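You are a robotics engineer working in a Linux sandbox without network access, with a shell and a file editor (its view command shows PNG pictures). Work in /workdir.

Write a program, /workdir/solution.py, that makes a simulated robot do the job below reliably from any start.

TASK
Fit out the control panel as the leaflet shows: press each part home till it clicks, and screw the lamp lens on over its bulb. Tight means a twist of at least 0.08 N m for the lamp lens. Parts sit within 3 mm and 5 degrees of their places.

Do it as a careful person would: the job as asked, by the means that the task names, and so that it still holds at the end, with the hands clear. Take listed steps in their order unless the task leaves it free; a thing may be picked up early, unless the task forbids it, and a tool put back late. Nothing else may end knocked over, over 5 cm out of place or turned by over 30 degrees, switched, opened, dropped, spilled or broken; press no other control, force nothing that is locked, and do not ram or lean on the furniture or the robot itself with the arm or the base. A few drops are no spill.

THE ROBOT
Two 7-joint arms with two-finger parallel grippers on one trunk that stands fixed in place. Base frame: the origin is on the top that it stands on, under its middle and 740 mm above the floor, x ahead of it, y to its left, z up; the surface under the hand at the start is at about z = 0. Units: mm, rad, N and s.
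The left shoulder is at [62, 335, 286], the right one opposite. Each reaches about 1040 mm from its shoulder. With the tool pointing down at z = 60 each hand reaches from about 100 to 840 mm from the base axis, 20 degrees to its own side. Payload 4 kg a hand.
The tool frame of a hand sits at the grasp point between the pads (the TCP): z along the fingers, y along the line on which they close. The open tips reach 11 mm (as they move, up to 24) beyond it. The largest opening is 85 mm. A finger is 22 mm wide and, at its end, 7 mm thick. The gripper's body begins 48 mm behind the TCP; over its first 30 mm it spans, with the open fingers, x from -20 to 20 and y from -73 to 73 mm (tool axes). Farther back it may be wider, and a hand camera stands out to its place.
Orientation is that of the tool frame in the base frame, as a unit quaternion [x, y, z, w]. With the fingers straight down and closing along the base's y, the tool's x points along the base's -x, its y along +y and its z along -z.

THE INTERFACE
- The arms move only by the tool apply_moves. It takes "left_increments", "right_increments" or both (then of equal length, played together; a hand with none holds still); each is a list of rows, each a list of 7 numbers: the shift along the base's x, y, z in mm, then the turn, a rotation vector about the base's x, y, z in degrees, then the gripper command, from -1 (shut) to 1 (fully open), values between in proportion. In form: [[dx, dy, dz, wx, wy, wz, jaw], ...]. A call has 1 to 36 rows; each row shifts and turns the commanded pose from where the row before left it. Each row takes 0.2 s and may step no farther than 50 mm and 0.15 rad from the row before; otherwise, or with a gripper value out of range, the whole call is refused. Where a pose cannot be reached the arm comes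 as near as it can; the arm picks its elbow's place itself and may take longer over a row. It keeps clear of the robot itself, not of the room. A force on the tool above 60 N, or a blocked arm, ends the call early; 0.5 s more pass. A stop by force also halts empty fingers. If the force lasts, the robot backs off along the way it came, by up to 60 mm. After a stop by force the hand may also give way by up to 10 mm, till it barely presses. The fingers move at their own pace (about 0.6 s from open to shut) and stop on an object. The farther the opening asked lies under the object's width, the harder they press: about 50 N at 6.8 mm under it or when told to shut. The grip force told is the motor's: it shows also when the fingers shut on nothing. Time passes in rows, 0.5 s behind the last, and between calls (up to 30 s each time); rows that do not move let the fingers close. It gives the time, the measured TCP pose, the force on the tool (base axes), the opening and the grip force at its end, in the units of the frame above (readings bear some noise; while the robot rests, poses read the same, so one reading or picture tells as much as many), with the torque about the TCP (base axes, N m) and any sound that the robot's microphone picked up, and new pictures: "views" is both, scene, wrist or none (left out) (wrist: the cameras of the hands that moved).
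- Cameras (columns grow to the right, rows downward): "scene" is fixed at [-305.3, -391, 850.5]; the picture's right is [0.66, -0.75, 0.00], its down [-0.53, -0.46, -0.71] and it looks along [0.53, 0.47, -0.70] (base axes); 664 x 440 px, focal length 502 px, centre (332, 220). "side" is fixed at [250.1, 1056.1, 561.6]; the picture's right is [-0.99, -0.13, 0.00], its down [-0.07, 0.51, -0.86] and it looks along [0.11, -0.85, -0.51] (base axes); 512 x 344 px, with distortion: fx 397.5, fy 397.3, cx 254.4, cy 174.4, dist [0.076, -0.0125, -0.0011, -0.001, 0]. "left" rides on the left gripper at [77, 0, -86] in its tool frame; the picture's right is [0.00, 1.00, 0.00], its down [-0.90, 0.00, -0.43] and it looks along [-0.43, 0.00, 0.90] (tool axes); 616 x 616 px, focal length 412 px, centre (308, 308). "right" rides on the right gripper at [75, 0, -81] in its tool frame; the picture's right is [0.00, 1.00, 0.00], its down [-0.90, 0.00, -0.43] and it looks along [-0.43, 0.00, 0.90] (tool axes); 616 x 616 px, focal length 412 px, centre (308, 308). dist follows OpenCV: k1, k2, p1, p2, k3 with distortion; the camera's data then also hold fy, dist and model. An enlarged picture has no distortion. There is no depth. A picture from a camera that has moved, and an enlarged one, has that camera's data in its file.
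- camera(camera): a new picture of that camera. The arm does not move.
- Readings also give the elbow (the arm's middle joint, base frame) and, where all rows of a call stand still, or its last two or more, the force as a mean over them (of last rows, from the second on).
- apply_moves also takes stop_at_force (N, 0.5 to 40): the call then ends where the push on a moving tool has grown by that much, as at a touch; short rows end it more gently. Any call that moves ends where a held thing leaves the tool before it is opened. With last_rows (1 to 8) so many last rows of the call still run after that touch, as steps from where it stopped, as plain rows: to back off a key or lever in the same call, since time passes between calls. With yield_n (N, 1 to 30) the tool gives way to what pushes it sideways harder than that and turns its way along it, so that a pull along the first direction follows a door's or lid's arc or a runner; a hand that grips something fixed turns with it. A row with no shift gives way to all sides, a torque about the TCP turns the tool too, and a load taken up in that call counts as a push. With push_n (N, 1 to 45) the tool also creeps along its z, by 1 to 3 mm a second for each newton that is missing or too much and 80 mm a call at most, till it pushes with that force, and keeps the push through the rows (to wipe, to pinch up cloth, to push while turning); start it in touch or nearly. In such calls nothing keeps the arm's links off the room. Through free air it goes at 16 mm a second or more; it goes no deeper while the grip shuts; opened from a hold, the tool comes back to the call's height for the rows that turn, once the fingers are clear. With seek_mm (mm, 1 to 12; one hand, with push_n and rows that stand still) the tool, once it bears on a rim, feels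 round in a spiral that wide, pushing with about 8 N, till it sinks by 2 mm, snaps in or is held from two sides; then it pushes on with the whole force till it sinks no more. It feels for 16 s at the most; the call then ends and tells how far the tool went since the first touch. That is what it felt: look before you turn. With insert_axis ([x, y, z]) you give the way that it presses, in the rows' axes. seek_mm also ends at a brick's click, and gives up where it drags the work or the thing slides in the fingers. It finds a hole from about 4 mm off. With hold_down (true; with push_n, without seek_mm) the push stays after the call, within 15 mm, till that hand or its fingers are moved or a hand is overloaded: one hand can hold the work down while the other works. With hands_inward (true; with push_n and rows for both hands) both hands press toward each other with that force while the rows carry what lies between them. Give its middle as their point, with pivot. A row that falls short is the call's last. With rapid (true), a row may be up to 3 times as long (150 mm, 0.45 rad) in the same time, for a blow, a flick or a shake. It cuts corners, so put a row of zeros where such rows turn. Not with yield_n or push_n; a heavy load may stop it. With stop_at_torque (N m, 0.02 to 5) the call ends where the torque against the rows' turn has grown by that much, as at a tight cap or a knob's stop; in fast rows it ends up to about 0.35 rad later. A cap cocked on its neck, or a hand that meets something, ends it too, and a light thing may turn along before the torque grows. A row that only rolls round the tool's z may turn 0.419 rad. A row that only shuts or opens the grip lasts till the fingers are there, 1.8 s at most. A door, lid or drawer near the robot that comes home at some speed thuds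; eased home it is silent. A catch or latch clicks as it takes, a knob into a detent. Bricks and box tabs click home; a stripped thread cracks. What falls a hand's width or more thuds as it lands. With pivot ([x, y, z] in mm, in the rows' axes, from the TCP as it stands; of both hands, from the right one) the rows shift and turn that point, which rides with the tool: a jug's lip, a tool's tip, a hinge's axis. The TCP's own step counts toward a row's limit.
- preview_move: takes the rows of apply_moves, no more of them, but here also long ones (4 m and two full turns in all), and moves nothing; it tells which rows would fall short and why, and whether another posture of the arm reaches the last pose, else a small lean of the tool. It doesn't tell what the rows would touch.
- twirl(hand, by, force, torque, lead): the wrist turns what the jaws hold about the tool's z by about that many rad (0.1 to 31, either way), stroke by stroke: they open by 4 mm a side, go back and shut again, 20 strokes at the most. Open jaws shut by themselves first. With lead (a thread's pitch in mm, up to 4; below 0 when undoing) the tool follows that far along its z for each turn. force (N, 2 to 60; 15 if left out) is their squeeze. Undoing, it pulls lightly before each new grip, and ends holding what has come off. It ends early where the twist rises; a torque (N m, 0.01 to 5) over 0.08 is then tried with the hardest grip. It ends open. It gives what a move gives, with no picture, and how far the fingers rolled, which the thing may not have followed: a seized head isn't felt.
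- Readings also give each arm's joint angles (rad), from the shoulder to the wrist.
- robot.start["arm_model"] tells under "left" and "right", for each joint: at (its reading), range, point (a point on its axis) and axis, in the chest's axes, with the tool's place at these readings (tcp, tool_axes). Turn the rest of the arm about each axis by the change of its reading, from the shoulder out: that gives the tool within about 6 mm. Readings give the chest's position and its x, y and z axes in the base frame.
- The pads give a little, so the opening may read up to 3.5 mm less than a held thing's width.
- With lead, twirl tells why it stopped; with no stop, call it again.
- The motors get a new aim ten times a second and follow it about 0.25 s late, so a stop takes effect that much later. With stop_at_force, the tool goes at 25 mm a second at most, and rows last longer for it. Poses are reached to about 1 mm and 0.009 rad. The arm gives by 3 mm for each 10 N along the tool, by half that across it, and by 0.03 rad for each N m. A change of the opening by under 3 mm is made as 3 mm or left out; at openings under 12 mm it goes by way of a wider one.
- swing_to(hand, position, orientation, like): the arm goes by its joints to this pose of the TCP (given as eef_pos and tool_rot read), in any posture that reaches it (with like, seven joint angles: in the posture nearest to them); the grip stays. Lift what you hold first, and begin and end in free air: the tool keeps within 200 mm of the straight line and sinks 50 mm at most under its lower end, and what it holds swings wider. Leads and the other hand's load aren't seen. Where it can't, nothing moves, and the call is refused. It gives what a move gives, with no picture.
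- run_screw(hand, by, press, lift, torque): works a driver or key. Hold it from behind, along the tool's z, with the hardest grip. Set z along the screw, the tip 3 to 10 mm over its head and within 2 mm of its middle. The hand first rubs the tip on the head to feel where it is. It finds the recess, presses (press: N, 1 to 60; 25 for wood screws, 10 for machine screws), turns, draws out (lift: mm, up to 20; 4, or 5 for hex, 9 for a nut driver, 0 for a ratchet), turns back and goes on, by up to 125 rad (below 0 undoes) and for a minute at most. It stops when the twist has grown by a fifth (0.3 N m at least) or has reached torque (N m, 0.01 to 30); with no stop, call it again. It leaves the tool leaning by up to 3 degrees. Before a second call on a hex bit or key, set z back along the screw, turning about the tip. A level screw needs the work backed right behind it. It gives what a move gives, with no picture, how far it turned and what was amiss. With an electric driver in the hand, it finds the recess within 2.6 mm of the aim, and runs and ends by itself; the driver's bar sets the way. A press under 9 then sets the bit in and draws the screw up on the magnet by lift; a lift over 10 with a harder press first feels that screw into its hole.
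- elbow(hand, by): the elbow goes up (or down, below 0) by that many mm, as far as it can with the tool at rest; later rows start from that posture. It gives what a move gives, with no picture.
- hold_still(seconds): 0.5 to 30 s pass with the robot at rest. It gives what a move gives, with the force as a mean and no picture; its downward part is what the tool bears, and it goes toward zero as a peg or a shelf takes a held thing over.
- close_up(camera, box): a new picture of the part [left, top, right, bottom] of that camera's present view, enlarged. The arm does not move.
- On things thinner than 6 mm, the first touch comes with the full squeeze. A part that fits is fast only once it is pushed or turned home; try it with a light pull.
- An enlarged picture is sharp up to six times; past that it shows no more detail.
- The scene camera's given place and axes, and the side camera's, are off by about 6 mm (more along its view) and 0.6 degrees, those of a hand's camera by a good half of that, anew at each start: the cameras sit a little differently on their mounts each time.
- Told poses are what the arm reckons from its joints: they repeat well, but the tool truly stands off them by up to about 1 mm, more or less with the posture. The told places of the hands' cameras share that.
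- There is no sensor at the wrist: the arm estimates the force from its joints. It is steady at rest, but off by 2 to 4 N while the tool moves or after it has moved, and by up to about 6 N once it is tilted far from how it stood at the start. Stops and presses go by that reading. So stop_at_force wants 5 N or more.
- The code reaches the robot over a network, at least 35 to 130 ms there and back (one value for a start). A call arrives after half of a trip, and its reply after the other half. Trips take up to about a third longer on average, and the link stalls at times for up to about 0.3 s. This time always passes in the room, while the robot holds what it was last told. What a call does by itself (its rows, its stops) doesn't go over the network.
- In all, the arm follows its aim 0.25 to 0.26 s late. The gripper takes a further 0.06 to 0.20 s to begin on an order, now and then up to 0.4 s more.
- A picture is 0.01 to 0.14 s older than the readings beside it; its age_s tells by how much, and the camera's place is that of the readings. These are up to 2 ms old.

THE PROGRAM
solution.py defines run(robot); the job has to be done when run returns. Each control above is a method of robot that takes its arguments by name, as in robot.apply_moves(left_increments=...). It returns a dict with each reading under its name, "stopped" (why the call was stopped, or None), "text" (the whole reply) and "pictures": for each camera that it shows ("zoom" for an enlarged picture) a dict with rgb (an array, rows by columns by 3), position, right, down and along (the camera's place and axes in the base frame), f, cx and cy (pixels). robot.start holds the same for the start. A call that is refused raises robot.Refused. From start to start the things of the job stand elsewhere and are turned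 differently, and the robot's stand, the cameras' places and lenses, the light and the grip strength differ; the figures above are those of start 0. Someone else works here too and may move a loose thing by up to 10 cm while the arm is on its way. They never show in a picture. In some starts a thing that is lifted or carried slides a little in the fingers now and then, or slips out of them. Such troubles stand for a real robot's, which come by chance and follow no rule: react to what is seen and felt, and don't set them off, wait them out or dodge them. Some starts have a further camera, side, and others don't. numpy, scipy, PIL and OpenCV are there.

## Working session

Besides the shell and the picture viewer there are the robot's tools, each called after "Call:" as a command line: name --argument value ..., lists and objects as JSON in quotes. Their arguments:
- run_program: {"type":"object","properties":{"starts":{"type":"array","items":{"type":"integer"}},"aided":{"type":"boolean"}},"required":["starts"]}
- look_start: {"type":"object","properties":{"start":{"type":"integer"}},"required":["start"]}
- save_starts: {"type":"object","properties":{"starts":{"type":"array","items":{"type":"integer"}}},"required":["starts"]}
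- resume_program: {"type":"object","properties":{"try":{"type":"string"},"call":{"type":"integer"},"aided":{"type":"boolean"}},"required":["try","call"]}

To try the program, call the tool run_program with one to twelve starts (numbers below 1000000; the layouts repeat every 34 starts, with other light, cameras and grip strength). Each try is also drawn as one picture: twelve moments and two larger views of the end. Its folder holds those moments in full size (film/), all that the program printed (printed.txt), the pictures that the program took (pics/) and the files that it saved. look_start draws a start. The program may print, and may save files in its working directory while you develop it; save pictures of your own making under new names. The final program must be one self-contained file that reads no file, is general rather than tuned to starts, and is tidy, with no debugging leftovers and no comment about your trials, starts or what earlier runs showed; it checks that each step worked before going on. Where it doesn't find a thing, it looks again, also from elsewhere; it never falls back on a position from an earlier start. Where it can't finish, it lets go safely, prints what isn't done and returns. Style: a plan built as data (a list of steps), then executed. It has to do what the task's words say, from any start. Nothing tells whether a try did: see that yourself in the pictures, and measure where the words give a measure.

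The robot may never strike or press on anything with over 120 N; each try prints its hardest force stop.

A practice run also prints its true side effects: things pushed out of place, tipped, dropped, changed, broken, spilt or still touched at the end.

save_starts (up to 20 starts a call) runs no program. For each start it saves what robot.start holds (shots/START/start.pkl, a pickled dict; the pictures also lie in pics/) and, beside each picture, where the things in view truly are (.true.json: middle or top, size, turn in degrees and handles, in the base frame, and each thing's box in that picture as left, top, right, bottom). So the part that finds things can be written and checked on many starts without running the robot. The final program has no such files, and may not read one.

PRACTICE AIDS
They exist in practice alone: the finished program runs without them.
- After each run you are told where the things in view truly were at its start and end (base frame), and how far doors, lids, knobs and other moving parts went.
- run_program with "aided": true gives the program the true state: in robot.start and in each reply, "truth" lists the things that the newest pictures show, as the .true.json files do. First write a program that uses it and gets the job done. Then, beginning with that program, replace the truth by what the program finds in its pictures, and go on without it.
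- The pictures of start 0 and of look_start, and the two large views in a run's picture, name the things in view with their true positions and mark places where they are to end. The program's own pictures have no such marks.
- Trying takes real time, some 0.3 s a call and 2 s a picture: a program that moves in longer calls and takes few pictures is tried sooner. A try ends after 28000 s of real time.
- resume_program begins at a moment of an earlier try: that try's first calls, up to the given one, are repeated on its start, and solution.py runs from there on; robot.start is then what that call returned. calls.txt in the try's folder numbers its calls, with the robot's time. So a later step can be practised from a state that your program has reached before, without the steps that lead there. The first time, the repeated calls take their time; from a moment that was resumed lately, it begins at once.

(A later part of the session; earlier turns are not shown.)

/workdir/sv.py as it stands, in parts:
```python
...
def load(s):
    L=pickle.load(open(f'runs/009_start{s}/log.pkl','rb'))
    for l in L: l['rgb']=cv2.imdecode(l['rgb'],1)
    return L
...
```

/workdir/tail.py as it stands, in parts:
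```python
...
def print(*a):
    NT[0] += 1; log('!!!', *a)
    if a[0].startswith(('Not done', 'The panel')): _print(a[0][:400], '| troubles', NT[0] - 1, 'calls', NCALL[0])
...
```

View /workdir/pics/a.png

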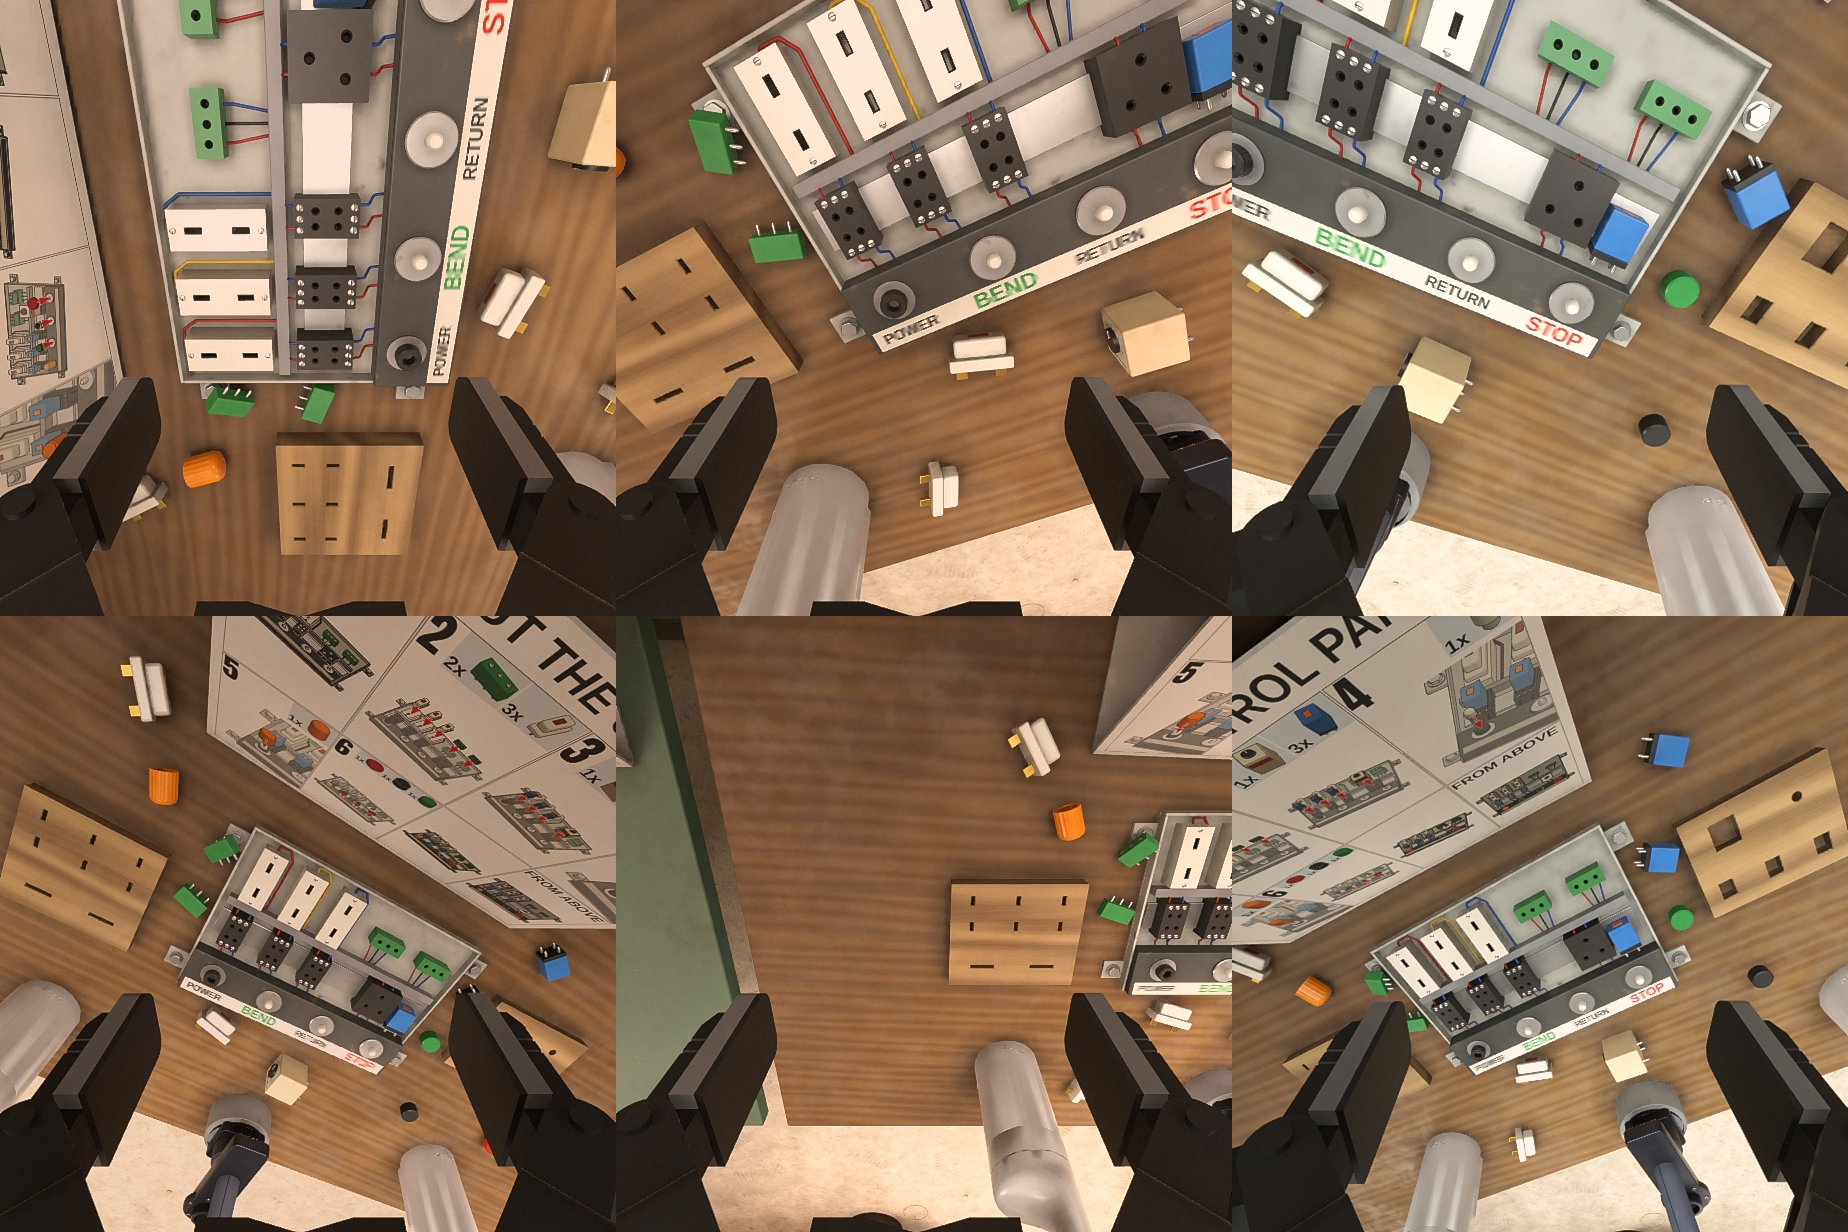

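```bash
cd /workdir && cat src/35_colours.py; cat > /tmp/a.py <<'E'
import pickle,glob,os,numpy as np
np.set_printoptions(precision=2,suppress=True,linewidth=200)
for r in sorted(glob.glob('/workdir/runs/02[1-7]_start*')):
    out=[]
    for c in (16,80):
        while c>0 and not os.path.exists(f'{r}/ck/{c}.pkl'): c-=1
        if c<=0: continue
        st=pickle.load(open(f'{r}/ck/{c}.pkl','rb'))[0]
        out+=[st['casts']['left'],st['casts']['right']]
    print(r[14:],*out, os.path.exists(r+'/v001.pkl'))
E
python3 /tmp/a.py; df -h /workdir | tail -1
```

```text
# Per material, lit from above: log(red / green), log(green / blue), the spread of both, how far gloss
# may scale them, and the range of log brightness beside the bench's wood.
COLOURS = {
    "wood": (0.21, 0.25, 0.05, (0.55, 1.3), (-1.2, 0.1)),
    "pine": (0.2, 0.26, 0.045, (0.7, 1.2), (0.2, 0.6)),
    "grey": (0.0, 0.0, 0.04, (1, 1), (0.15, 0.65)),
    "white": (0.01, 0.0, 0.04, (1, 1), (0.6, 1.2)),
    "porcelain": (0.03, 0.04, 0.04, (0.0, 1.3), (0.55, 1.2)),
    "beige": (0.09, 0.17, 0.04, (0.65, 1.2), (0.45, 1.1)),
    "dial": (0.03, 0.07, 0.04, (0.0, 1.3), (0.4, 1.1)),
    "dark": (0.03, 0.01, 0.05, (0, 1.5), (-0.9, 0.05)),
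    "metal": (0.01, -0.01, 0.05, (1, 1), (-0.1, 1.1)),
    "green": (-0.65, 0.5, 0.1, (0.4, 1.3), (-0.3, 0.4)),
    "blue": (-0.6, -0.44, 0.11, (0.35, 1.5), (-0.1, 0.5)),
    "red": (1.1, 0.1, 0.1, (0.4, 1.3), (-0.4, 0.4)),
    "maroon": (0.9, 0.1, 0.12, (0.35, 1.4), (-0.6, 0.3)),
    "orange": (0.46, 0.95, 0.11, (0.45, 1.5), (-0.1, 0.6)),
    "brass": (0.18, 0.6, 0.07, (0.65, 1.4), (-0.1, 1.0)),
    "paper": (0.02, 0.04, 0.045, (0.5, 1.5), (-0.1, 0.9)),
}
MATERIALS = list(COLOURS)
UNKNOWN = len(MATERIALS)
# Per slope of a face (down, sideways, slanted, up, any, any in a hand): how much darker it is, and how much
# the wood tints it.
SHADES = (((-1.2, -0.5), (0.3, 1.2)), ((-0.9, -0.25), (0.1, 0.9)), ((-0.5, 0.0), (0.0, 0.4)), ((0, 0), (0, 0)),
          ((-1.0, 0.0), (0.0, 0.9)), ((-2.0, 0.7), (0.0, 1.4)))
UP, ANY_SLOPE, IN_HAND = 3, 4, 5
SLOPES = (-0.3, 0.3, 0.75)
GLARE = 0.85
TINT = np.array([0.09, 0.12])
HUES, LIGHTS = 0.25 * np.sinh((np.arange(44) - 20) / 8), np.arange(32) / 10 - 1.8


def tone_index(a, b, light):
    a, b = (np.clip(np.arcsinh(v * 4) * 8 + 20.5, 0, len(HUES) - 1).astype(np.int32) for v in (a, b))
    return (a * len(HUES) + b) * len(LIGHTS) + np.clip(light * 10 + 18.5, 0, len(LIGHTS) - 1).astype(np.int32)


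def suitability():
    """How well each tone suits each material under each shade, from 0 to 1."""
    hues = np.stack(np.meshgrid(HUES, HUES, indexing="ij"), -1)[:, :, None]
    table = []
    for (a, b, spread, gloss, bright), (darker, tinted) in itertools.product(COLOURS.values(), SHADES):
        kinds = [s * np.array([a, b]) + t * TINT for s in np.linspace(*gloss, 14) for t in np.linspace(*tinted, 4)]
        miss = ((hues - kinds) ** 2).sum(-1).min(-1, keepdims=True)
        if bright[1] > 1:
            miss = np.minimum(miss, (hues ** 2).sum(-1) + (LIGHTS < GLARE))
        miss = miss / spread ** 2 + (LIGHTS - np.clip(LIGHTS, *np.add(bright, darker))) ** 2 / 0.12 ** 2
        table.append((1 + miss.ravel() / 6) ** -3)
    return np.array(table, np.float32).reshape(UNKNOWN, len(SHADES), -1)


SUITS = suitability()
FAVOUR = np.log(SUITS + 0.06)
021_start18 [-0.03  0.03] [-0.01  0.04] [-0.03  0.04] [-0.02  0.05] True
021_start19 [0.   0.03] [0.02 0.05] [-0.01  0.04] [0.02 0.06] True
021_start20 [0.   0.07] [-0.    0.05] [-0.01  0.06] [-0.01  0.05] True
021_start21 [-0.02  0.03] [-0.01  0.05] [-0.03  0.03] [-0.01  0.05] True
021_start23 [0.03 0.07] [0.   0.03] [0.02 0.06] [-0.01  0.03] True
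021_start24 [0.04 0.03] [-0.02  0.05] [0.03 0.05] [-0.02  0.05] True
021_start25 [-0.05  0.03] [0.03 0.05] [-0.06  0.02] [0.02 0.06] True
021_start26 [-0.    0.02] [-0.01  0.04] [-0.02  0.03] [-0.02  0.04] True
022_start18 [-0.03  0.03] [-0.01  0.04] [-0.03  0.04] [-0.02  0.05] True
022_start25 [-0.05  0.03] [0.03 0.05] [-0.06  0.02] [0.02 0.06] True
022_start27 [-0.03  0.02] [-0.02  0.  ] [-0.04  0.03] [-0.03  0.01] True
022_start28 [0.02 0.04] [-0.04  0.01] [0.01 0.05] [-0.05  0.02] True
022_start29 [-0.03  0.04] [-0.    0.05] [-0.04  0.04] [-0.    0.06] True
022_start30 [-0.02  0.01] [-0.03  0.03] [-0.03  0.01] [-0.04  0.04] True
022_start31 [0.01 0.05] [0.01 0.05] [0.01 0.05] [0.01 0.06] True
022_start32 [-0.03  0.02] [0.03 0.06] [-0.04  0.03] [0.02 0.05] True
023_start2 [-0.02  0.03] [0.01 0.06] [-0.03  0.04] [0.   0.07] True
023_start27 [-0.03  0.02] [-0.02  0.  ] [-0.04  0.03] [-0.03  0.01] True
023_start4 [-0.    0.02] [0.   0.06] [-0.01  0.03] [-0.    0.06] True
023_start9 [0.02 0.03] [0.07 0.06] [0.02 0.03] [0.06 0.08] True
024_start14 [-0.01  0.02] [-0.03  0.04] [-0.02  0.03] [-0.03  0.03] True
024_start2 [-0.02  0.03] [0.01 0.06] [-0.03  0.04] [0.   0.07] True
024_start21 [-0.02  0.03] [-0.01  0.05] [-0.03  0.03] [-0.01  0.05] True
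024_start27 [-0.03  0.02] [-0.02  0.  ] [-0.04  0.03] [-0.03  0.01] True
024_start4 [-0.01  0.02] [0.   0.06] [-0.01  0.03] [-0.    0.06] True
024_start9 [0.02 0.03] [0.07 0.06] [0.02 0.03] [0.06 0.08] True
025_start102 [-0.01  0.06] [-0.06  0.01] [-0.01  0.07] [-0.07  0.02] True
025_start103 [-0.01  0.07] [0.02 0.08] [-0.02  0.07] [0.01 0.07] True
025_start104 [0.   0.04] [0.01 0.06] [-0.01  0.05] [0.   0.06] True
025_start105 [-0.03  0.02] [-0.03 -0.05] [-0.04  0.02] [-0.04 -0.05] True
025_start106 [-0.04  0.03] [0.03 0.05] [-0.05  0.03] [0.02 0.05] True
025_start107 [0.01 0.03] [-0.01  0.07] [-0.    0.05] [-0.02  0.06] True
025_start108 [0.03 0.05] [0.01 0.09] [0.01 0.07] [-0.   0.1] True
025_start33 [-0.02  0.04] [0.01 0.05] [-0.03  0.04] [0.   0.06] True
026_start109 [0.02 0.05] [-0.01  0.04] [0.01 0.04] [-0.02  0.04] True
026_start110 [0.   0.04] [0.02 0.07] [-0.    0.05] [0.02 0.08] True
026_start111 [-0.02  0.04] [-0.06 -0.  ] [-0.02  0.04] [-0.07  0.01] True
026_start112 [-0.07  0.02] [-0.02  0.03] [-0.07  0.02] [-0.02  0.04] True
026_start113 [-0.03  0.04] [-0.02  0.04] [-0.04  0.05] [-0.03  0.05] True
026_start114 [0.01 0.03] [-0.    0.04] [-0.    0.03] [-0.01  0.05] True
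026_start115 [-0.02  0.05] [0.01 0.04] [-0.04  0.04] [-0.01  0.04] True
026_start137 [-0.01  0.05] [-0.01  0.06] [-0.03  0.05] [-0.01  0.05] True
027_start116 [-0.03  0.04] [0.03 0.1 ] [-0.04  0.06] [0.03 0.1 ] True
027_start117 [-0.03  0.01] [-0.04  0.  ] [-0.04  0.01] [-0.05  0.01] True
027_start118 [0.   0.04] [-0.03  0.02] [-0.01  0.04] [-0.04  0.03] True
027_start119 [-0.03  0.03] [-0.04  0.02] [-0.04  0.03] [-0.04  0.03] True
027_start120 [-0.02  0.04] [0.04 0.06] [-0.03  0.06] [0.03 0.08] True
027_start121 [-0.08 -0.12] [0.03 0.07] [-0.09 -0.13] [0.02 0.08] True
027_start122 [0.03 0.06] [-0.05  0.01] [0.01 0.05] [-0.06  0.01] True
027_start123 [0.   0.06] [-0.03  0.05] [-0.    0.06] [-0.03  0.06] True
/dev/vda        252G  9.2G   72G  12% /
```

```bash
cd /workdir && cat src/60_rig.py
```

```text
HANDS = ("left", "right")
OTHER = {"left": "right", "right": "left"}
SIDE = {"left": 1, "right": -1}
ARM_MARGIN = 18.0
TRAVEL_MARGIN = 22.0
ARM_GAP = 45.0
PARKING = ((330, 560, 340), (130, 720, 380), (420, 380, 420), (-120, 640, 420), (-280, 480, 420))
LOW_AIR = block((350, 0, 0), (1600, 2800, 90))


class Trouble(Exception):
    """A step did not go as planned; the cost is how much of the patience for that step it uses up."""

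    cost = 1


class Missing(Trouble):
    """A thing is nowhere to be seen."""

    cost = 5


class Cramped(Trouble):
    """The fingers have no room to take a part."""


class Shortfall(Trouble):
    """An arm stopped short of its aim without touching anything."""


class Refusal(Trouble):
    """The robot would not make a call."""


def between(start, end, step=40.0, twist=0.13):
    """Evenly spaced poses along a straight move, without its start."""
    way = end[:3, 3] - start[:3, 3]
    spin = Rotation.from_matrix(end[:3, :3] @ start[:3, :3].T).as_rotvec()
    count = max(1, math.ceil(max(np.linalg.norm(way) / step, np.linalg.norm(spin) / twist)))
    return [pose(Rotation.from_rotvec(spin * k / count).as_matrix() @ start[:3, :3], start[:3, 3] + way * k / count)
            for k in range(1, count + 1)]


def alike(A, B, mm, degrees):
    return np.linalg.norm(A[:3, 3] - B[:3, 3]) < mm and turn_between(A, B) < degrees


class Rig:
    """The robot's readings, and moves that keep clear of the room and of the other arm."""

    def __init__(self, robot, room):
        self.robot, self.room, self.reading = robot, room, robot.start
        chest = pose(np.array(robot.start["chest axes"]).T, robot.start["chest position"])
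        self.arms = {hand: Arm(robot.start["arm_model"][hand], chest) for hand in HANDS}
        self.columns = np.array([rod(arm.shoulder * [1, 1, 0], arm.shoulder * [1, 1, 0.7], 56) for arm in self.arms.values()]
                                + [block(arm.shoulder - 15 * Z, (116, 124, 150), 56) for arm in self.arms.values()])
        self.jaw = {hand: OPEN for hand in HANDS}
        self.loads, self.exits, self.barred, self.clicks = {}, {}, [], 0

    def call(self, control, **arguments):
        try:
            self.reading = getattr(self.robot, control)(**arguments)
        except self.robot.Refused as refusal:
            raise Refusal(f"{control} was refused: {refusal}") from None
        self.clicks += any(sound in str(self.reading.get("heard")) for sound in ("snap", "click"))
        for hand, part in self.loads.items():
            part.pose = self.tool(hand) @ inverse(part.grip["pose"])
        return self.reading

    def holds(self, hand):
        """Whether the fingers still stand on the part that they took."""
        return hand in self.loads and self.width(hand) > max(0.6 * self.loads[hand].grip["width"], self.loads[hand].grip["width"] - 9)

    def check_loads(self):
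        for hand, part in self.loads.items():
            if not self.holds(hand):
                raise Trouble(f"the {part.kind} has left the {hand} hand")

    def tool(self, hand):
        return pose(Rotation.from_quat(self.reading[hand + "_tool_rot"]).as_matrix(), self.reading[hand + "_eef_pos"])

    def joints(self, hand):
        return np.array(self.reading[hand + "_joint angles"])

    def width(self, hand):
        return float(self.reading[hand + "_grip_width"])

    def force(self, hand):
        return np.array(self.reading[hand + "_force"])

    def links(self, hand, q):
        """Upper arm, forearm and wrist as blocks, and the tool poses, for a batch of postures."""
        points, _, tool = self.arms[hand].forward(q)
        shoulder, elbow, wrist, flange = (points[:, k] for k in (1, 3, 5, 6))
        upper = shoulder + 0.35 * (elbow - shoulder)
        return np.stack([rod(upper, elbow, 58), rod(elbow, wrist, 50), rod(wrist, flange + 30 * unit(wrist - flange), 47)], 1), tool

    def hand_blocks(self, hand):
        load = [placed(inverse(part.grip["pose"]), part.model.blocks) for holder, part in self.loads.items() if holder == hand]
        return np.vstack([gripper_blocks(np.clip(self.width(hand), 0, OPEN))] + load)

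    def body(self, hand, q):
        links, tool = self.links(hand, q)
        return np.concatenate([links, placed(tool, self.hand_blocks(hand))], 1)

    def own_blocks(self):
        """The whole robot as it stands, without what it holds."""
        return np.vstack([TRUNK, self.columns] + [self.links(hand, self.joints(hand))[0][0] for hand in HANDS]
                         + [placed(self.tool(hand), gripper_blocks(np.clip(self.width(hand), 0, OPEN))) for hand in HANDS])

    def fixed(self, hand=None):
        """What stands in a hand's way; without a hand, everything but the arms."""
        blocks = [self.room(), TRUNK, self.columns]
        if hand:
            blocks.append(self.body(OTHER[hand], self.joints(OTHER[hand]))[0])
        return np.vstack(blocks)

    def link_room(self, hand, q, fixed):
        links, tool = self.links(hand, q)
        folded = pair_gaps(links[:, 0], rod(tool[:, :3, 3], tool[:, :3, 3] - 130 * tool[:, :3, 2], 65))
        return np.minimum(clearance(links, fixed, ARM_MARGIN + 1), folded)

    def follow(self, hand, q, chain, fixed, slack=0.09):
        """The postures in which straight moves through the chain can be made from its first pose."""
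        arm, first, poses = self.arms[hand], q, [chain[0]]
        for end in chain[1:]:
            poses += between(poses[-1], end, 25.0, 0.2)
        for k, target in enumerate(poses):
            if not len(q):
                break
            q, good = arm.settle(q, target, 2 if k else 0)
            good &= (arm.slack(q) > slack) & (self.link_room(hand, q, fixed) > ARM_MARGIN)
            q, first = q[good], first[good]
        return first

    def effort(self, hand, q, start=None):
        """The cost of swinging to these postures, with tight joints and a low elbow charged."""
        arm = self.arms[hand]
        change = np.abs(q - (self.joints(hand) if start is None else start))
        elbow = arm.forward(q)[0][:, 3]
        return (change.max(1) + 0.15 * change.sum(1) + 5 * np.maximum(0.35 - arm.slack(q), 0)
                + 0.15 * (np.abs(q[:, 2]) + np.abs(q[:, 4]))
                + np.maximum(480 - elbow[:, 2], 0) / 100 + np.maximum(-40 - elbow[:, 0], 0) / 100)

    def posture_for(self, hand, chain, fixed, start=None):
        """The cheapest posture for a chain of straight moves with its cost, or None."""
        if any(hand == other and alike(target, tool, 15, 12) for other, tool in self.barred for target in chain):
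            return None
        q = self.follow(hand, self.arms[hand].postures(chain[0], 0.12), chain, fixed)
        if not len(q):
            return None
        cost = self.effort(hand, q, start)
        return cost.min(), q[cost.argmin()]

    def path_clear(self, hand, path, fixed):
        """Whether a path keeps its margin; near ends that lie closer than that, a little less."""
        body = self.body(hand, path)
        room = np.minimum(clearance(body, np.vstack([fixed, LOW_AIR]), TRAVEL_MARGIN + 1), self.link_room(hand, path, fixed[:0]) + 5)
        run = np.r_[0, np.cumsum(np.linalg.norm(np.diff(body[..., :3], axis=0), axis=2).max(1))]
        need = np.minimum(room[0] - 1.5 + 0.08 * run, room[-1] - 1.5 + 0.08 * (run[-1] - run))
        return bool((room >= np.minimum(need, TRAVEL_MARGIN)).all()) and room[-1] > 0

    @staticmethod
    def swing_path(start, end):
        return np.linspace(start, end, 2 + int(np.abs(end - start).max() / 0.04))

    def toll(self, hand, start, end, fixed):
        """What a swing costs beyond its length: a part should be carried low, and nothing may be in the way."""
        path = self.swing_path(start, end)
        if not self.path_clear(hand, path, fixed):
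            return np.inf
        return (hand in self.loads) * max(self.arms[hand].forward(path)[2][:, 2, 3].max() - 280, 0) / 60

    def route(self, hand, goal, fixed):
        """Postures that lead to the goal by clear swings, or None."""
        arm, start = self.arms[hand], self.joints(hand)
        if self.toll(hand, start, goal, fixed) == 0:
            return [goal]
        share = np.r_[np.zeros(4), np.ones(4), RANDOM.uniform(0, 1, 200)][:, None]
        stops = start + share * (goal - start)
        stops[8:] += RANDOM.normal(0, 0.45, (200, 7))
        tools = arm.forward(stops)[2]
        places = tools[:, :3, 3]
        places[8::2] = places[0] + share[8::2] * (places[4] - places[0]) + RANDOM.normal(0, 50, (100, 3))
        places[8:, 2] = np.maximum(places[8:, 2], np.tile([170, 250], 100))
        places[:8] += np.tile([[0, 0, 70], [0, 0, 150], [70, 0, 100], [-70, 0, 100]], (2, 1))
        stops, good = arm.settle(stops, tools, 8)
        stops = stops[good & (arm.slack(stops) > 0.12)]
        if len(stops):
            stops = stops[clearance(self.body(hand, stops), fixed, 40) > TRAVEL_MARGIN + 5][:80]
        nodes = np.vstack([start, goal, stops])
        cost, checked, best = np.abs(nodes[:, None] - nodes).max(2) + 0.3, set(), None
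        for _ in range(300):
            length, before = dijkstra(cost, indices=0, return_predecessors=True)
            if not np.isfinite(length[1]) or best and best[0] < length[1] + 0.5:
                break
            chain = [1]
            while chain[0]:
                chain.insert(0, before[chain[0]])
            for a, b in zip(chain, chain[1:]):
                if (a, b) not in checked:
                    checked.add((a, b))
                    cost[a, b] += self.toll(hand, nodes[a], nodes[b], fixed)
                if np.isinf(cost[a, b]):
                    break
            else:
                total = cost[chain[:-1], chain[1:]].sum()
                best = (total, chain) if not best or total < best[0] else best
        return best and list(nodes[best[1][1:]])

    def swing(self, hand, goal):
        """Swing by the joints, in pieces that stay near a straight line."""
        start = self.joints(hand)
        tools = self.arms[hand].forward(self.swing_path(start, goal))[2]
        places = tools[:, :3, 3]
        stray = np.linalg.norm(places - np.linspace(places[0], places[-1], len(places)), axis=1).max()
        if stray < 150 and places[:, 2].min() > min(places[0, 2], places[-1, 2]) - 30:
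            try:
                self.call("swing_to", hand=hand, position=places[-1].tolist(), like=goal.tolist(),
                          orientation=Rotation.from_matrix(tools[-1, :3, :3]).as_quat().tolist())
                return self.arrived(hand, tools[-1])
            except Refusal:
                if np.abs(goal - start).max() < 0.5:
                    return self.glide(hand, tools[-1])
        self.swing(hand, (start + goal) / 2)
        return self.swing(hand, goal)

    def arrived(self, hand, target):
        self.check_loads()
        if self.reading["stopped"] or not alike(self.tool(hand), target, 6, 3):
            self.barred.append((hand, target))
            trouble = Trouble if self.reading["stopped"] else Shortfall
            raise trouble(f"the {hand} hand didn't get to {np.round(target[:3, 3])}: {self.reading['stopped'] or 'out of reach'}")

    def straight_posture(self, hand, goal, fixed):
        """The posture in which a straight move to the goal would end: a batch of one, or of none if the way is bad."""
        arm, path = self.arms[hand], [self.joints(hand)]
        for target in between(self.tool(hand), goal, 20.0, 0.1):
            q, good = arm.settle(path[-1], target, 2)
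            if not good[0] or arm.slack(q[0]) < min(0.12, arm.slack(path[0])) or np.abs(q[0] - path[-1]).max() > 0.22:
                return q[:0]
            path.append(q[0])
        return q[:int(self.path_clear(hand, np.array(path), fixed))]

    def travel(self, hand, chain, gap, shunned=()):
        """Go to the chain's first pose, if there is a way and a posture with this gap from the other arm and from
        the blocks that are shunned."""
        fixed, other = self.fixed(hand), np.vstack([self.body(OTHER[hand], self.joints(OTHER[hand]))[0], *shunned])
        poses = np.array(chain[:1] + between(chain[0], chain[-1], 20.0))
        wide = np.vstack([fixed, grown(other, max(gap - ARM_MARGIN, 0))])
        best = self.posture_for(hand, chain, wide)
        if not best or clearance(placed(poses, self.hand_blocks(hand)), other, 2 * ARM_GAP).min() < gap:
            return False
        end = self.straight_posture(hand, chain[0], fixed)
        if (len(self.follow(hand, end, chain, wide))
                and self.effort(hand, end, end[0])[0] < self.effort(hand, best[1][None], best[1])[0] + 0.6):
            self.glide(hand, chain[0])
            return True
        stops = self.route(hand, best[1], fixed)
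        for stop in stops or []:
            self.swing(hand, stop)
        return bool(stops)

    def visit(self, hand, chain, meeting=False):
        """Go to the chain's first pose in a posture that allows straight moves through the rest. The other
        hand makes way, unless the two are to meet."""
        for attempt, gap in enumerate([-np.inf] if meeting else [ARM_GAP, ARM_GAP, ARM_GAP / 2]):
            try:
                if attempt:
                    self.park(OTHER[hand], chain, attempt - 1)
                if self.travel(hand, chain, gap):
                    return
            except Shortfall:
                self.barred.pop()
        self.barred.append((hand, chain[-1]))
        raise Trouble(f"the {hand} hand finds no way to {np.round(chain[0][:3, 3])}")

    def park(self, hand, chain=(), attempt=0):
        """Put a hand aside, away from the other one and from where that one has to go."""
        fixed, busy, options = self.fixed(), [self.body(OTHER[hand], self.joints(OTHER[hand]))[0]], []
        if need := len(chain) and self.posture_for(OTHER[hand], chain, fixed):
            busy += [self.body(OTHER[hand], need[1])[0], *placed(np.array(chain), self.hand_blocks(OTHER[hand]))]
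        for (rank, (x, y, z)), yaw in itertools.product(enumerate(PARKING), range(0, 360, 90)):
            target = pose(turn(Z, yaw) @ DOWN, (x, SIDE[hand] * y, z))
            if len(q := self.follow(hand, self.arms[hand].postures(target, 0.12), [target], fixed)):
                room = clearance(self.body(hand, q), np.vstack(busy), 150)
                cost = self.effort(hand, q) + rank * (0.5 - 0.7 * attempt) - room / 25 + np.maximum(ARM_GAP + 10 - room, 0) / 5
                options.append((cost.min(), target, np.clip(room[cost.argmin()] - 8, ARM_MARGIN, ARM_GAP + 10)))
        return any(self.travel(hand, [target], gap, busy) for _, target, gap in sorted(options, key=lambda option: option[0])[:5])

    def rows(self, hand, poses):
        rows, last = [], self.tool(hand)
        for target in poses:
            spin = Rotation.from_matrix(target[:3, :3] @ last[:3, :3].T).as_rotvec(degrees=True)
            jaw = np.clip(self.jaw[hand] / 42.6 - 1, -1, 1) if self.jaw[hand] < OPEN else 1.0
            rows.append([*map(float, target[:3, 3] - last[:3, 3]), *map(float, spin), float(jaw)])
            last = target
        return rows

    def play(self, hand, poses, **options):
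        self.call("apply_moves", **{hand + "_increments": self.rows(hand, poses)}, **options)
        self.check_loads()

    def glide(self, hand, target):
        for _ in range(2):
            self.play(hand, between(self.tool(hand), target)[:36])
            if self.reading["stopped"] or alike(self.tool(hand), target, 3, 2):
                break
        self.arrived(hand, target)

    def feel(self, hand, target, force, step=5.0):
        """Move slowly till the hand is there or touches something; gives the distance that is left."""
        self.play(hand, between(self.tool(hand), target, step)[-36:], stop_at_force=force)
        return np.linalg.norm(self.tool(hand)[:3, 3] - target[:3, 3])

    def press(self, hand, force, way=(0, 0, 0), **options):
        """Push straight down with this force for a moment, at rest or along a way."""
        poses = [shift(*np.multiply(way, share)) @ self.tool(hand) for share in np.linspace(0, 1, 8 + int(np.linalg.norm(way) / 3))]
        self.play(hand, poses, push_n=force, insert_axis=[0, 0, -1], **options)

    def mind_exit(self, hand, outer, inner):
        """Note the straight way out, from an inner pose to an outer one, of a tight place that the hand enters."""
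        way = unit(outer[:3, 3] - inner[:3, 3])
        self.exits[hand] = way, way @ outer[:3, 3]

    def withdraw(self, hand):
        """Leave a tight place by its way out; slowly at first, in case something is caught."""
        if hand in self.exits:
            (way, level), tool = self.exits[hand], self.tool(hand)
            length = level - way @ tool[:3, 3]
            if length > 20 and self.feel(hand, shift(*way * 15) @ tool, 25) > 3 and self.reading["stopped"]:
                raise Trouble(f"the {hand} hand is caught")
            self.glide(hand, shift(*way * length) @ tool)
            del self.exits[hand]

    def set_jaw(self, hand, opening):
        opening = float(np.clip(opening, 0, OPEN))
        if abs(opening - self.jaw[hand]) > 0.5:
            self.jaw[hand] = opening
            self.play(hand, [self.tool(hand)])
        return self.width(hand)

    def twirl(self, hand, by, **options):
        reading = self.call("twirl", hand=hand, by=by, force=15, **options)
        self.jaw[hand] = self.width(hand)
        return reading
```

```bash
cd /workdir && cat src/80_work.py
```

```text
PUSHES = (20, 32, 45)
PLAIN_HEADS = ("green button", "black button")
LENS_PITCH, LENS_TURNS, LENS_TORQUE = 1.5, 3, 0.14


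class Work:
    """Picks parts up, passes them from hand to hand and fits them."""

    def __init__(self, robot):
        self.bench = Bench()
        self.rig = Rig(robot, self.bench.room)
        self.eyes = Eyes(self.rig, self.bench)

    def survey(self):
        if not self.bench.furniture:
            self.eyes.survey()
            self.eyes.search(SEATS)

    def choices(self, part, seat=None, without=()):
        return Choices(self.rig, self.bench, part, seat, without)

    def note_grip(self, part):
        part.grip["pose"] = inverse(part.pose) @ self.rig.tool(part.hand)

    def grasp(self, part, hand, grip, outer):
        """Come in from the outer pose to a grip on the part, and close the fingers on it."""
        rig, tool = self.rig, part.pose @ grip["pose"]
        rig.mind_exit(hand, outer, tool)
        if rig.feel(hand, tool, 9) > 3:
            rig.barred.append((hand, tool))
            part.margin = min(part.margin + 1, 4)
            raise Trouble(f"the {hand} hand met something on its way to the {part.kind}")
        if not (5 if grip["rough"] else grip["width"] - 4.5) < rig.set_jaw(hand, 0) < grip["width"] + 2.5:
            rig.barred.append((hand, tool))
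            if not part.hand:
                self.bench.lose(part)
            raise Trouble(f"the {hand} hand closed to {rig.width(hand):.0f} mm, not on the {part.kind} as planned")
        rig.loads.pop(part.hand, None)
        part.hand, part.grip, rig.loads[hand] = hand, grip.copy(), part
        part.grip["pose"] = grip["pose"] @ nudge(step_of(inverse(tool) @ rig.tool(hand)) * [1, 0, 1, 0, 1, 0])
        if grip["rough"]:
            part.grip["width"] = rig.width(hand)

    def release(self, part):
        hand, part.hand = part.hand, None
        del self.rig.loads[hand]
        self.rig.set_jaw(hand, part.grip["width"] + 10)
        return hand

    def inspect(self, part, views):
        """Measure a part that lies about; where the views leave doubt, look from other sides too."""
        bench = self.bench
        while True:
            bench.prepare(views[-3:], [part])
            T, share = pinpoint(part.model, part.pose, views[-3:])
            trust = bench.trust(part.model, T, share, views[-3:])
            part.certain = trust + share > PROOF
            if trust > 0.9 and share > 0.7 or trust < 0.35 or len(views) > 2 or not (view := self.eyes.study(part, views)):
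                break
            views.append(view)
        if trust < 0.5 or share < 0.53:
            bench.refute(part)
            raise Trouble(f"the {part.kind} isn't where it was")
        if part.kind in PLAIN_HEADS:
            T = hole_below(part.model, T, views[-3:])
        if part.model.upright and T[2, 2] > 0.985:
            T = centred(part.model, HERE[None, :3, :3], apply(T, part.model.middle))[0]
        part.pose = tidied(part.kind, bench.settled(part, T, views[-1].eye))

    def inspect_held(self, part, views):
        """Measure where a part sits between the fingers."""
        axes, model = self.rig.tool(part.hand)[:3, :3], part.model
        for view in views:
            view.open_light = False
        self.bench.prepare(views, [part])
        firm, *loose = (spread_of((mm, 0.7, mm), (1.5, degrees, 1.5)) for mm, degrees in ((1.5, 2.5), (5, 1.5), (4, 8), (8, 16)))
        T, share = track(model, part.pose, views, axes, firm)
        if part.kind == "timer":
            T, share = flipped(model, T, views)
        if share < 0.75:
            slid = [track(model, T, views, axes, firm)] + [track(model, part.pose, views, axes, spread) for spread in loose]
            T, share = max([(T, share + 0.08)] + slid, key=lambda found: found[1])
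        if self.bench.trust(model, T, share, views) < 0.45:
            raise Trouble(f"the {part.kind} can't be made out in the hand")
        if part.kind in PLAIN_HEADS:
            T = hole_below(model, T, views)
        part.pose = tidied(part.kind, T, part.pose)
        self.note_grip(part)

    def pick_up(self, part, seat=None):
        """Look at a part from close by and take it."""
        rig, views, hand = self.rig, [], None
        for _ in range(5):
            choices = self.choices(part, seat)
            choice = choices.pick(hand)
            if choice:
                looked, (hand, grip, _) = hand, choice
                chain = pick_chain(part.pose @ grip["pose"])
                if hand == looked and alike(chain[0], rig.tool(hand), 40, 25):
                    rig.visit(hand, chain)
                    rig.set_jaw(hand, grip["width"] + 2 * widest_spare(grip, part.pose, choices.obstacles))
                    self.grasp(part, hand, grip, chain[0])
                    return rig.withdraw(hand)
                rig.set_jaw(hand, max(PEEP, grip["width"] + 16))
                rig.visit(hand, chain)
                view = self.eyes.look(hand, part.middle, part.model.radius + 30)
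            elif len(views) > 1 or not (view := self.eyes.study(part, views)):
                break
            views.append(view)
            self.inspect(part, views)
        raise Cramped(f"the fingers find no room at the {part.kind}")

    def pass_over(self, part, seat):
        """The other hand takes the part by its top; gives whether there was a way."""
        rig, giver, taker, like = self.rig, part.hand, OTHER[part.hand], None
        for _ in range(4):
            choices = self.choices(part, seat)
            if not (taking := choices.takeover(taker, part.grip, like)):
                break
            grip, width = taking[1], part.grip["width"]
            if like is not None and turn_between(grip["pose"], like) < 25:
                outer = backed(part.pose @ grip["pose"], STAND_OFF)
                rig.set_jaw(taker, grip["width"] + 9)
                rig.glide(taker, outer)
                self.grasp(part, taker, grip, outer)
                del rig.exits[taker]
                rig.mind_exit(giver, backed(rig.tool(giver), 70), rig.tool(giver))
                rig.set_jaw(giver, width + 9)
                rig.withdraw(giver)
                return True
            if (meeting := choices.meeting(giver, grip)) is None:
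                break
            rig.visit(giver, [meeting, backed(meeting, 70)])
            rig.set_jaw(taker, max(PEEP, grip["width"] + 30))
            rig.visit(taker, [backed(part.pose @ grip["pose"], STAND_OFF + 15), part.pose @ grip["pose"]], meeting=True)
            self.inspect_held(part, [self.eyes.look(hand, part.middle, part.model.radius + 15) for hand in (giver, taker)])
            like = inverse(part.pose) @ rig.tool(taker)
        return False

    def put_down(self, part):
        """Lay the part on a free spot of the bench."""
        rig, hand = self.rig, part.hand
        tool = self.choices(part, self.bench.vacancy(part.kind)).resting()
        if tool is None:
            raise Trouble(f"there is no room to lay the {part.kind} down")
        chain = pick_chain(tool)
        rig.visit(hand, chain)
        rig.mind_exit(hand, *chain)
        rig.feel(hand, backed(tool, 10), 8)
        if rig.feel(hand, raised(tool, -1.5), 6, 2) > 9:
            rig.barred.append((hand, tool))
            raise Trouble(f"something lies where the {part.kind} was to go")
        part.shifts, part.margin = part.shifts + 1, MARGIN
        rig.withdraw(self.release(part))

    def aim(self, part, home):
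        """Measure the part in the hand and its seat in one view; gives the part's pose when it is home."""
        bench = self.bench
        view = self.eyes.look(part.hand, (part.middle + home[:3, 3]) / 2, 62)
        self.inspect_held(part, [view])
        bench.prepare([view])
        panel, _ = fit(bench.panel_model, bench.panel.pose, [view], (2.5, 1.5, 1, 0.6), spread_of(1.0, 0.2), home)
        return tidied(part.kind, panel @ inverse(bench.panel.pose) @ home, part.pose)

    def offer(self, part, home):
        """Carry the part to its seat and lower it till it bears; gives its measured pose at home."""
        rig, hand, lead = self.rig, part.hand, LEAD_IN[part.kind]
        chain = seat_chain(part.kind, home @ part.grip["pose"])
        rig.visit(hand, chain)
        rig.mind_exit(hand, *chain)
        rig.glide(hand, raised(chain[1], lead + 12))
        home = self.aim(part, home)
        tool = home @ part.grip["pose"]
        if not alike(tool, chain[1], 5, 5):
            raise Trouble(f"the {part.kind} has shifted in the fingers")
        rig.glide(hand, raised(tool, lead + 4))
        rig.feel(hand, raised(tool, -3), 10, 2)
        if part.tries > 1 and -1.5 < part.pose[2, 3] - home[2, 3] - lead < 3.5:
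            rig.press(hand, 15, seek_mm=3)
        return home

    def push(self, hand, clicks, rim=np.inf):
        """Push down ever harder, unless the hand stays above a rim; gives whether there has been a click since that count."""
        rig = self.rig
        for force in PUSHES:
            if rig.clicks == clicks and (force == PUSHES[0] or rig.tool(hand)[2, 3] < rim):
                rig.press(hand, force)
        rig.press(hand, 6)
        return rig.clicks > clicks

    def touch(self, hand, chain):
        """Set shut fingertips on something from above."""
        rig = self.rig
        rig.visit(hand, chain)
        rig.set_jaw(hand, 0)
        rig.mind_exit(hand, *chain[:2])
        rig.feel(hand, raised(chain[1], 16), 10)
        rig.feel(hand, raised(chain[1], -4), 6, 2)

    def tamp(self, part, clicks):
        """Press on the top of a part with shut fingertips till it clicks."""
        rig, touch = self.rig, self.choices(part).touching(apply(part.pose, Z * part.model.high[2]), 0 * Z)
        if touch:
            hand, tool = touch
            self.touch(hand, [raised(tool, 70), tool])
            if not self.push(hand, clicks):
                rig.play(hand, between(rig.tool(hand), raised(rig.tool(hand), -16), 2))
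            rig.withdraw(hand)

    def drag(self, part, hand, tool, way):
        """Draw a part along with fingertips that press lightly on its top."""
        self.touch(hand, [raised(tool, 70), tool, shift(*way) @ tool])
        self.rig.press(hand, 8, way)
        part.pose = shift(*0.8 * way) @ part.pose
        self.rig.withdraw(hand)

    def sits(self, part, hand):
        """Look whether the part is in its seat; gives by how much it stands proud."""
        bench, home = self.bench, part.pose
        self.rig.set_jaw(hand, max(PEEP, self.rig.width(hand)))
        view = self.eyes.look(hand, part.middle, 62)
        bench.prepare([view])
        panel, _ = fit(bench.panel_model, bench.panel.pose, [view], (2.5, 1.5, 1, 0.6), spread_of(1.0, 0.2), home)
        home = panel @ inverse(bench.panel.pose) @ home
        bench.prepare([view], [part])
        T, share = track(part.model, home, [view], home[:3, :3], spread_of((0.4, 0.4, 3), 1))
        miss = step_of(inverse(home) @ tidied(part.kind, T, home))
        if bench.trust(part.model, T, share, [view]) < 0.4 or np.linalg.norm(miss[:2]) > 3 or np.linalg.norm(miss[3:]) > 0.09:
            raise Trouble(f"the {part.kind} doesn't sit in its seat")
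        return miss[2]

    def press_home(self, part, home, number):
        """Press a part into its seat till it clicks: in the grip first, then with the fingertips."""
        rig, hand, lead, clicks = self.rig, part.hand, LEAD_IN[part.kind], self.rig.clicks
        home = self.offer(part, home)
        clicked = self.push(hand, clicks, (home @ part.grip["pose"])[2, 3] + lead - 1)
        if not clicked:
            home = self.aim(part, home)
            if not alike(part.pose, raised(home, lead / 2 - 2), lead / 2 + 0.5, 5):
                raise Trouble(f"the {part.kind} won't go into its seat")
        self.release(part)
        part.pose, part.seat = home, number if clicked else None
        rig.withdraw(hand)
        if not clicked:
            self.tamp(part, clicks)
            if rig.clicks == clicks:
                raise Trouble(f"the {part.kind} won't click home")
            part.seat = number

    def screw_home(self, part, home, number):
        """Set the lens on its thread and turn it down till it is tight."""
        home = self.offer(part, home)
        if 7 < part.pose[2, 3] - home[2, 3] < 12:
            self.rig.press(part.hand, 8)
        if part.pose[2, 3] - home[2, 3] > 8.7:
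            raise Trouble("the lens won't go over the bulb")
        rig, hand, tool = self.rig, part.hand, self.rig.tool(part.hand)
        upright = pose(frame(-Z, tool[:3, 1]), np.r_[home[:2, 3], tool[2, 3]])
        if alike(tool, upright, 2, 3):
            del rig.loads[hand]
            part.hand = None
        else:
            self.release(part)
            rig.glide(hand, upright)
        part.pose, rolled = home, 0.0
        while rolled < 2.2 * LENS_TURNS * math.tau:
            twirl = rig.twirl(hand, 12, torque=LENS_TORQUE, lead=LENS_PITCH)
            rolled += max(twirl["fingers rolled"], 1)
            if twirl["stopped"]:
                break
        tight = "twist" in (twirl["stopped"] or "") and rolled > 0.75 * LENS_TURNS * math.tau
        if not tight:
            rig.twirl(hand, -min(rolled, LENS_TURNS * math.tau) - 3, lead=-LENS_PITCH)
        rig.set_jaw(hand, part.grip["width"] + 12)
        rig.withdraw(hand)
        if not tight or self.sits(part, hand) > 0.8 * LENS_TURNS * LENS_PITCH:
            raise Trouble("the lens didn't come tight on its thread")
        part.seat = number

    def make_room(self, part, seat):
        """Lay aside a loose neighbour that leaves the fingers no room at a part, or else drag the part away."""
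        for other in self.bench.loose():
            near = other is not part and np.linalg.norm(other.middle - part.middle) < 110
            if near and self.choices(part, seat, [other]).pick() and self.choices(other).pick():
                self.pick_up(other)
                return self.put_down(other)
        if dragging := self.choices(part, seat).dragging():
            return self.drag(part, *dragging)
        if not part.certain:
            self.bench.refute(part)
        raise Cramped(f"no room can be made at the {part.kind}")

    def free(self, part, seat=None):
        """Pick a part up, making room at it where there is none."""
        for _ in range(2):
            try:
                return self.pick_up(part, seat)
            except Cramped:
                part.margin = max(part.margin - 0.7, -0.7)
                self.make_room(part, seat)
        return self.pick_up(part, seat)

    def next_part(self, kind):
        """The loose part of a kind that is best fitted next."""
        bench = self.bench
        if not self.rig.loads and (bench.leads or not bench.loose(kind)):
            self.eyes.search([kind] if bench.missing(kind) else SEATS)
        if not bench.loose(kind):
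            bench.refuted.clear()
            raise Missing(f"no {kind} is to be seen")
        return min(bench.loose(kind), key=lambda part: (not part.hand, part.tries, not bench.in_panel(part)))

    def fit_part(self, kind, number, fasten):
        """Bring a part of this kind to one of its seats and fasten it there."""
        bench = self.bench
        if any((part.kind, part.seat) == (kind, number) for part in bench.parts):
            return None
        for part in list(self.rig.loads.values()):
            if part.kind != kind or part.tries % 3 == 0:
                self.put_down(part)
        part, seat = self.next_part(kind), bench.seat(kind, number)
        for other in bench.loose():
            if other is not part and not part.hand and bench.in_panel(other) and other.tries < 3:
                other.tries += 1
                self.free(other)
                self.put_down(other)
                other.tries = 0
        part.tries += 1
        for _ in range(6):
            if not part.hand:
                self.free(part, seat)
            if part.grip["fits"] and (home := self.choices(part, seat).seating(part.hand, part.grip)) is not None:
                return fasten(self, part, home, number)
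            if part.grip["rough"] or not self.pass_over(part, seat):
                self.put_down(part)
        raise Trouble(f"no grip brings the {kind} to its seat")

    def recover(self):
        """After a mishap: let things come to rest, see what the hands still hold, and get them into free air."""
        rig = self.rig
        rig.call("hold_still", seconds=2)
        for hand in HANDS:
            if hand in rig.loads and not rig.holds(hand):
                self.bench.lose(rig.loads.pop(hand))
            if hand not in rig.loads and 3 < rig.width(hand) > rig.jaw[hand] + 2:
                rig.set_jaw(hand, rig.width(hand) + 8)
        for hand in HANDS:
            try:
                rig.withdraw(hand)
            except Trouble:
                if hand in rig.loads:
                    self.release(rig.loads[hand])
                rig.withdraw(hand)

    def retire(self):
        """Lay down whatever is still held, if need be right where it is, and take both hands away."""
        rig = self.rig
        for hand, part in list(rig.loads.items()):
            try:
                self.put_down(part)
            except Trouble:
                if not rig.holds(hand):
                    raise
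                tool = rig.tool(hand)
                rig.mind_exit(hand, tool, raised(tool, -1))
                rig.feel(hand, raised(tool, -tool[2, 3]), 8, 2 + tool[2, 3] / 36)
                rig.withdraw(self.release(part))
        for hand in HANDS:
            rig.park(hand)
```

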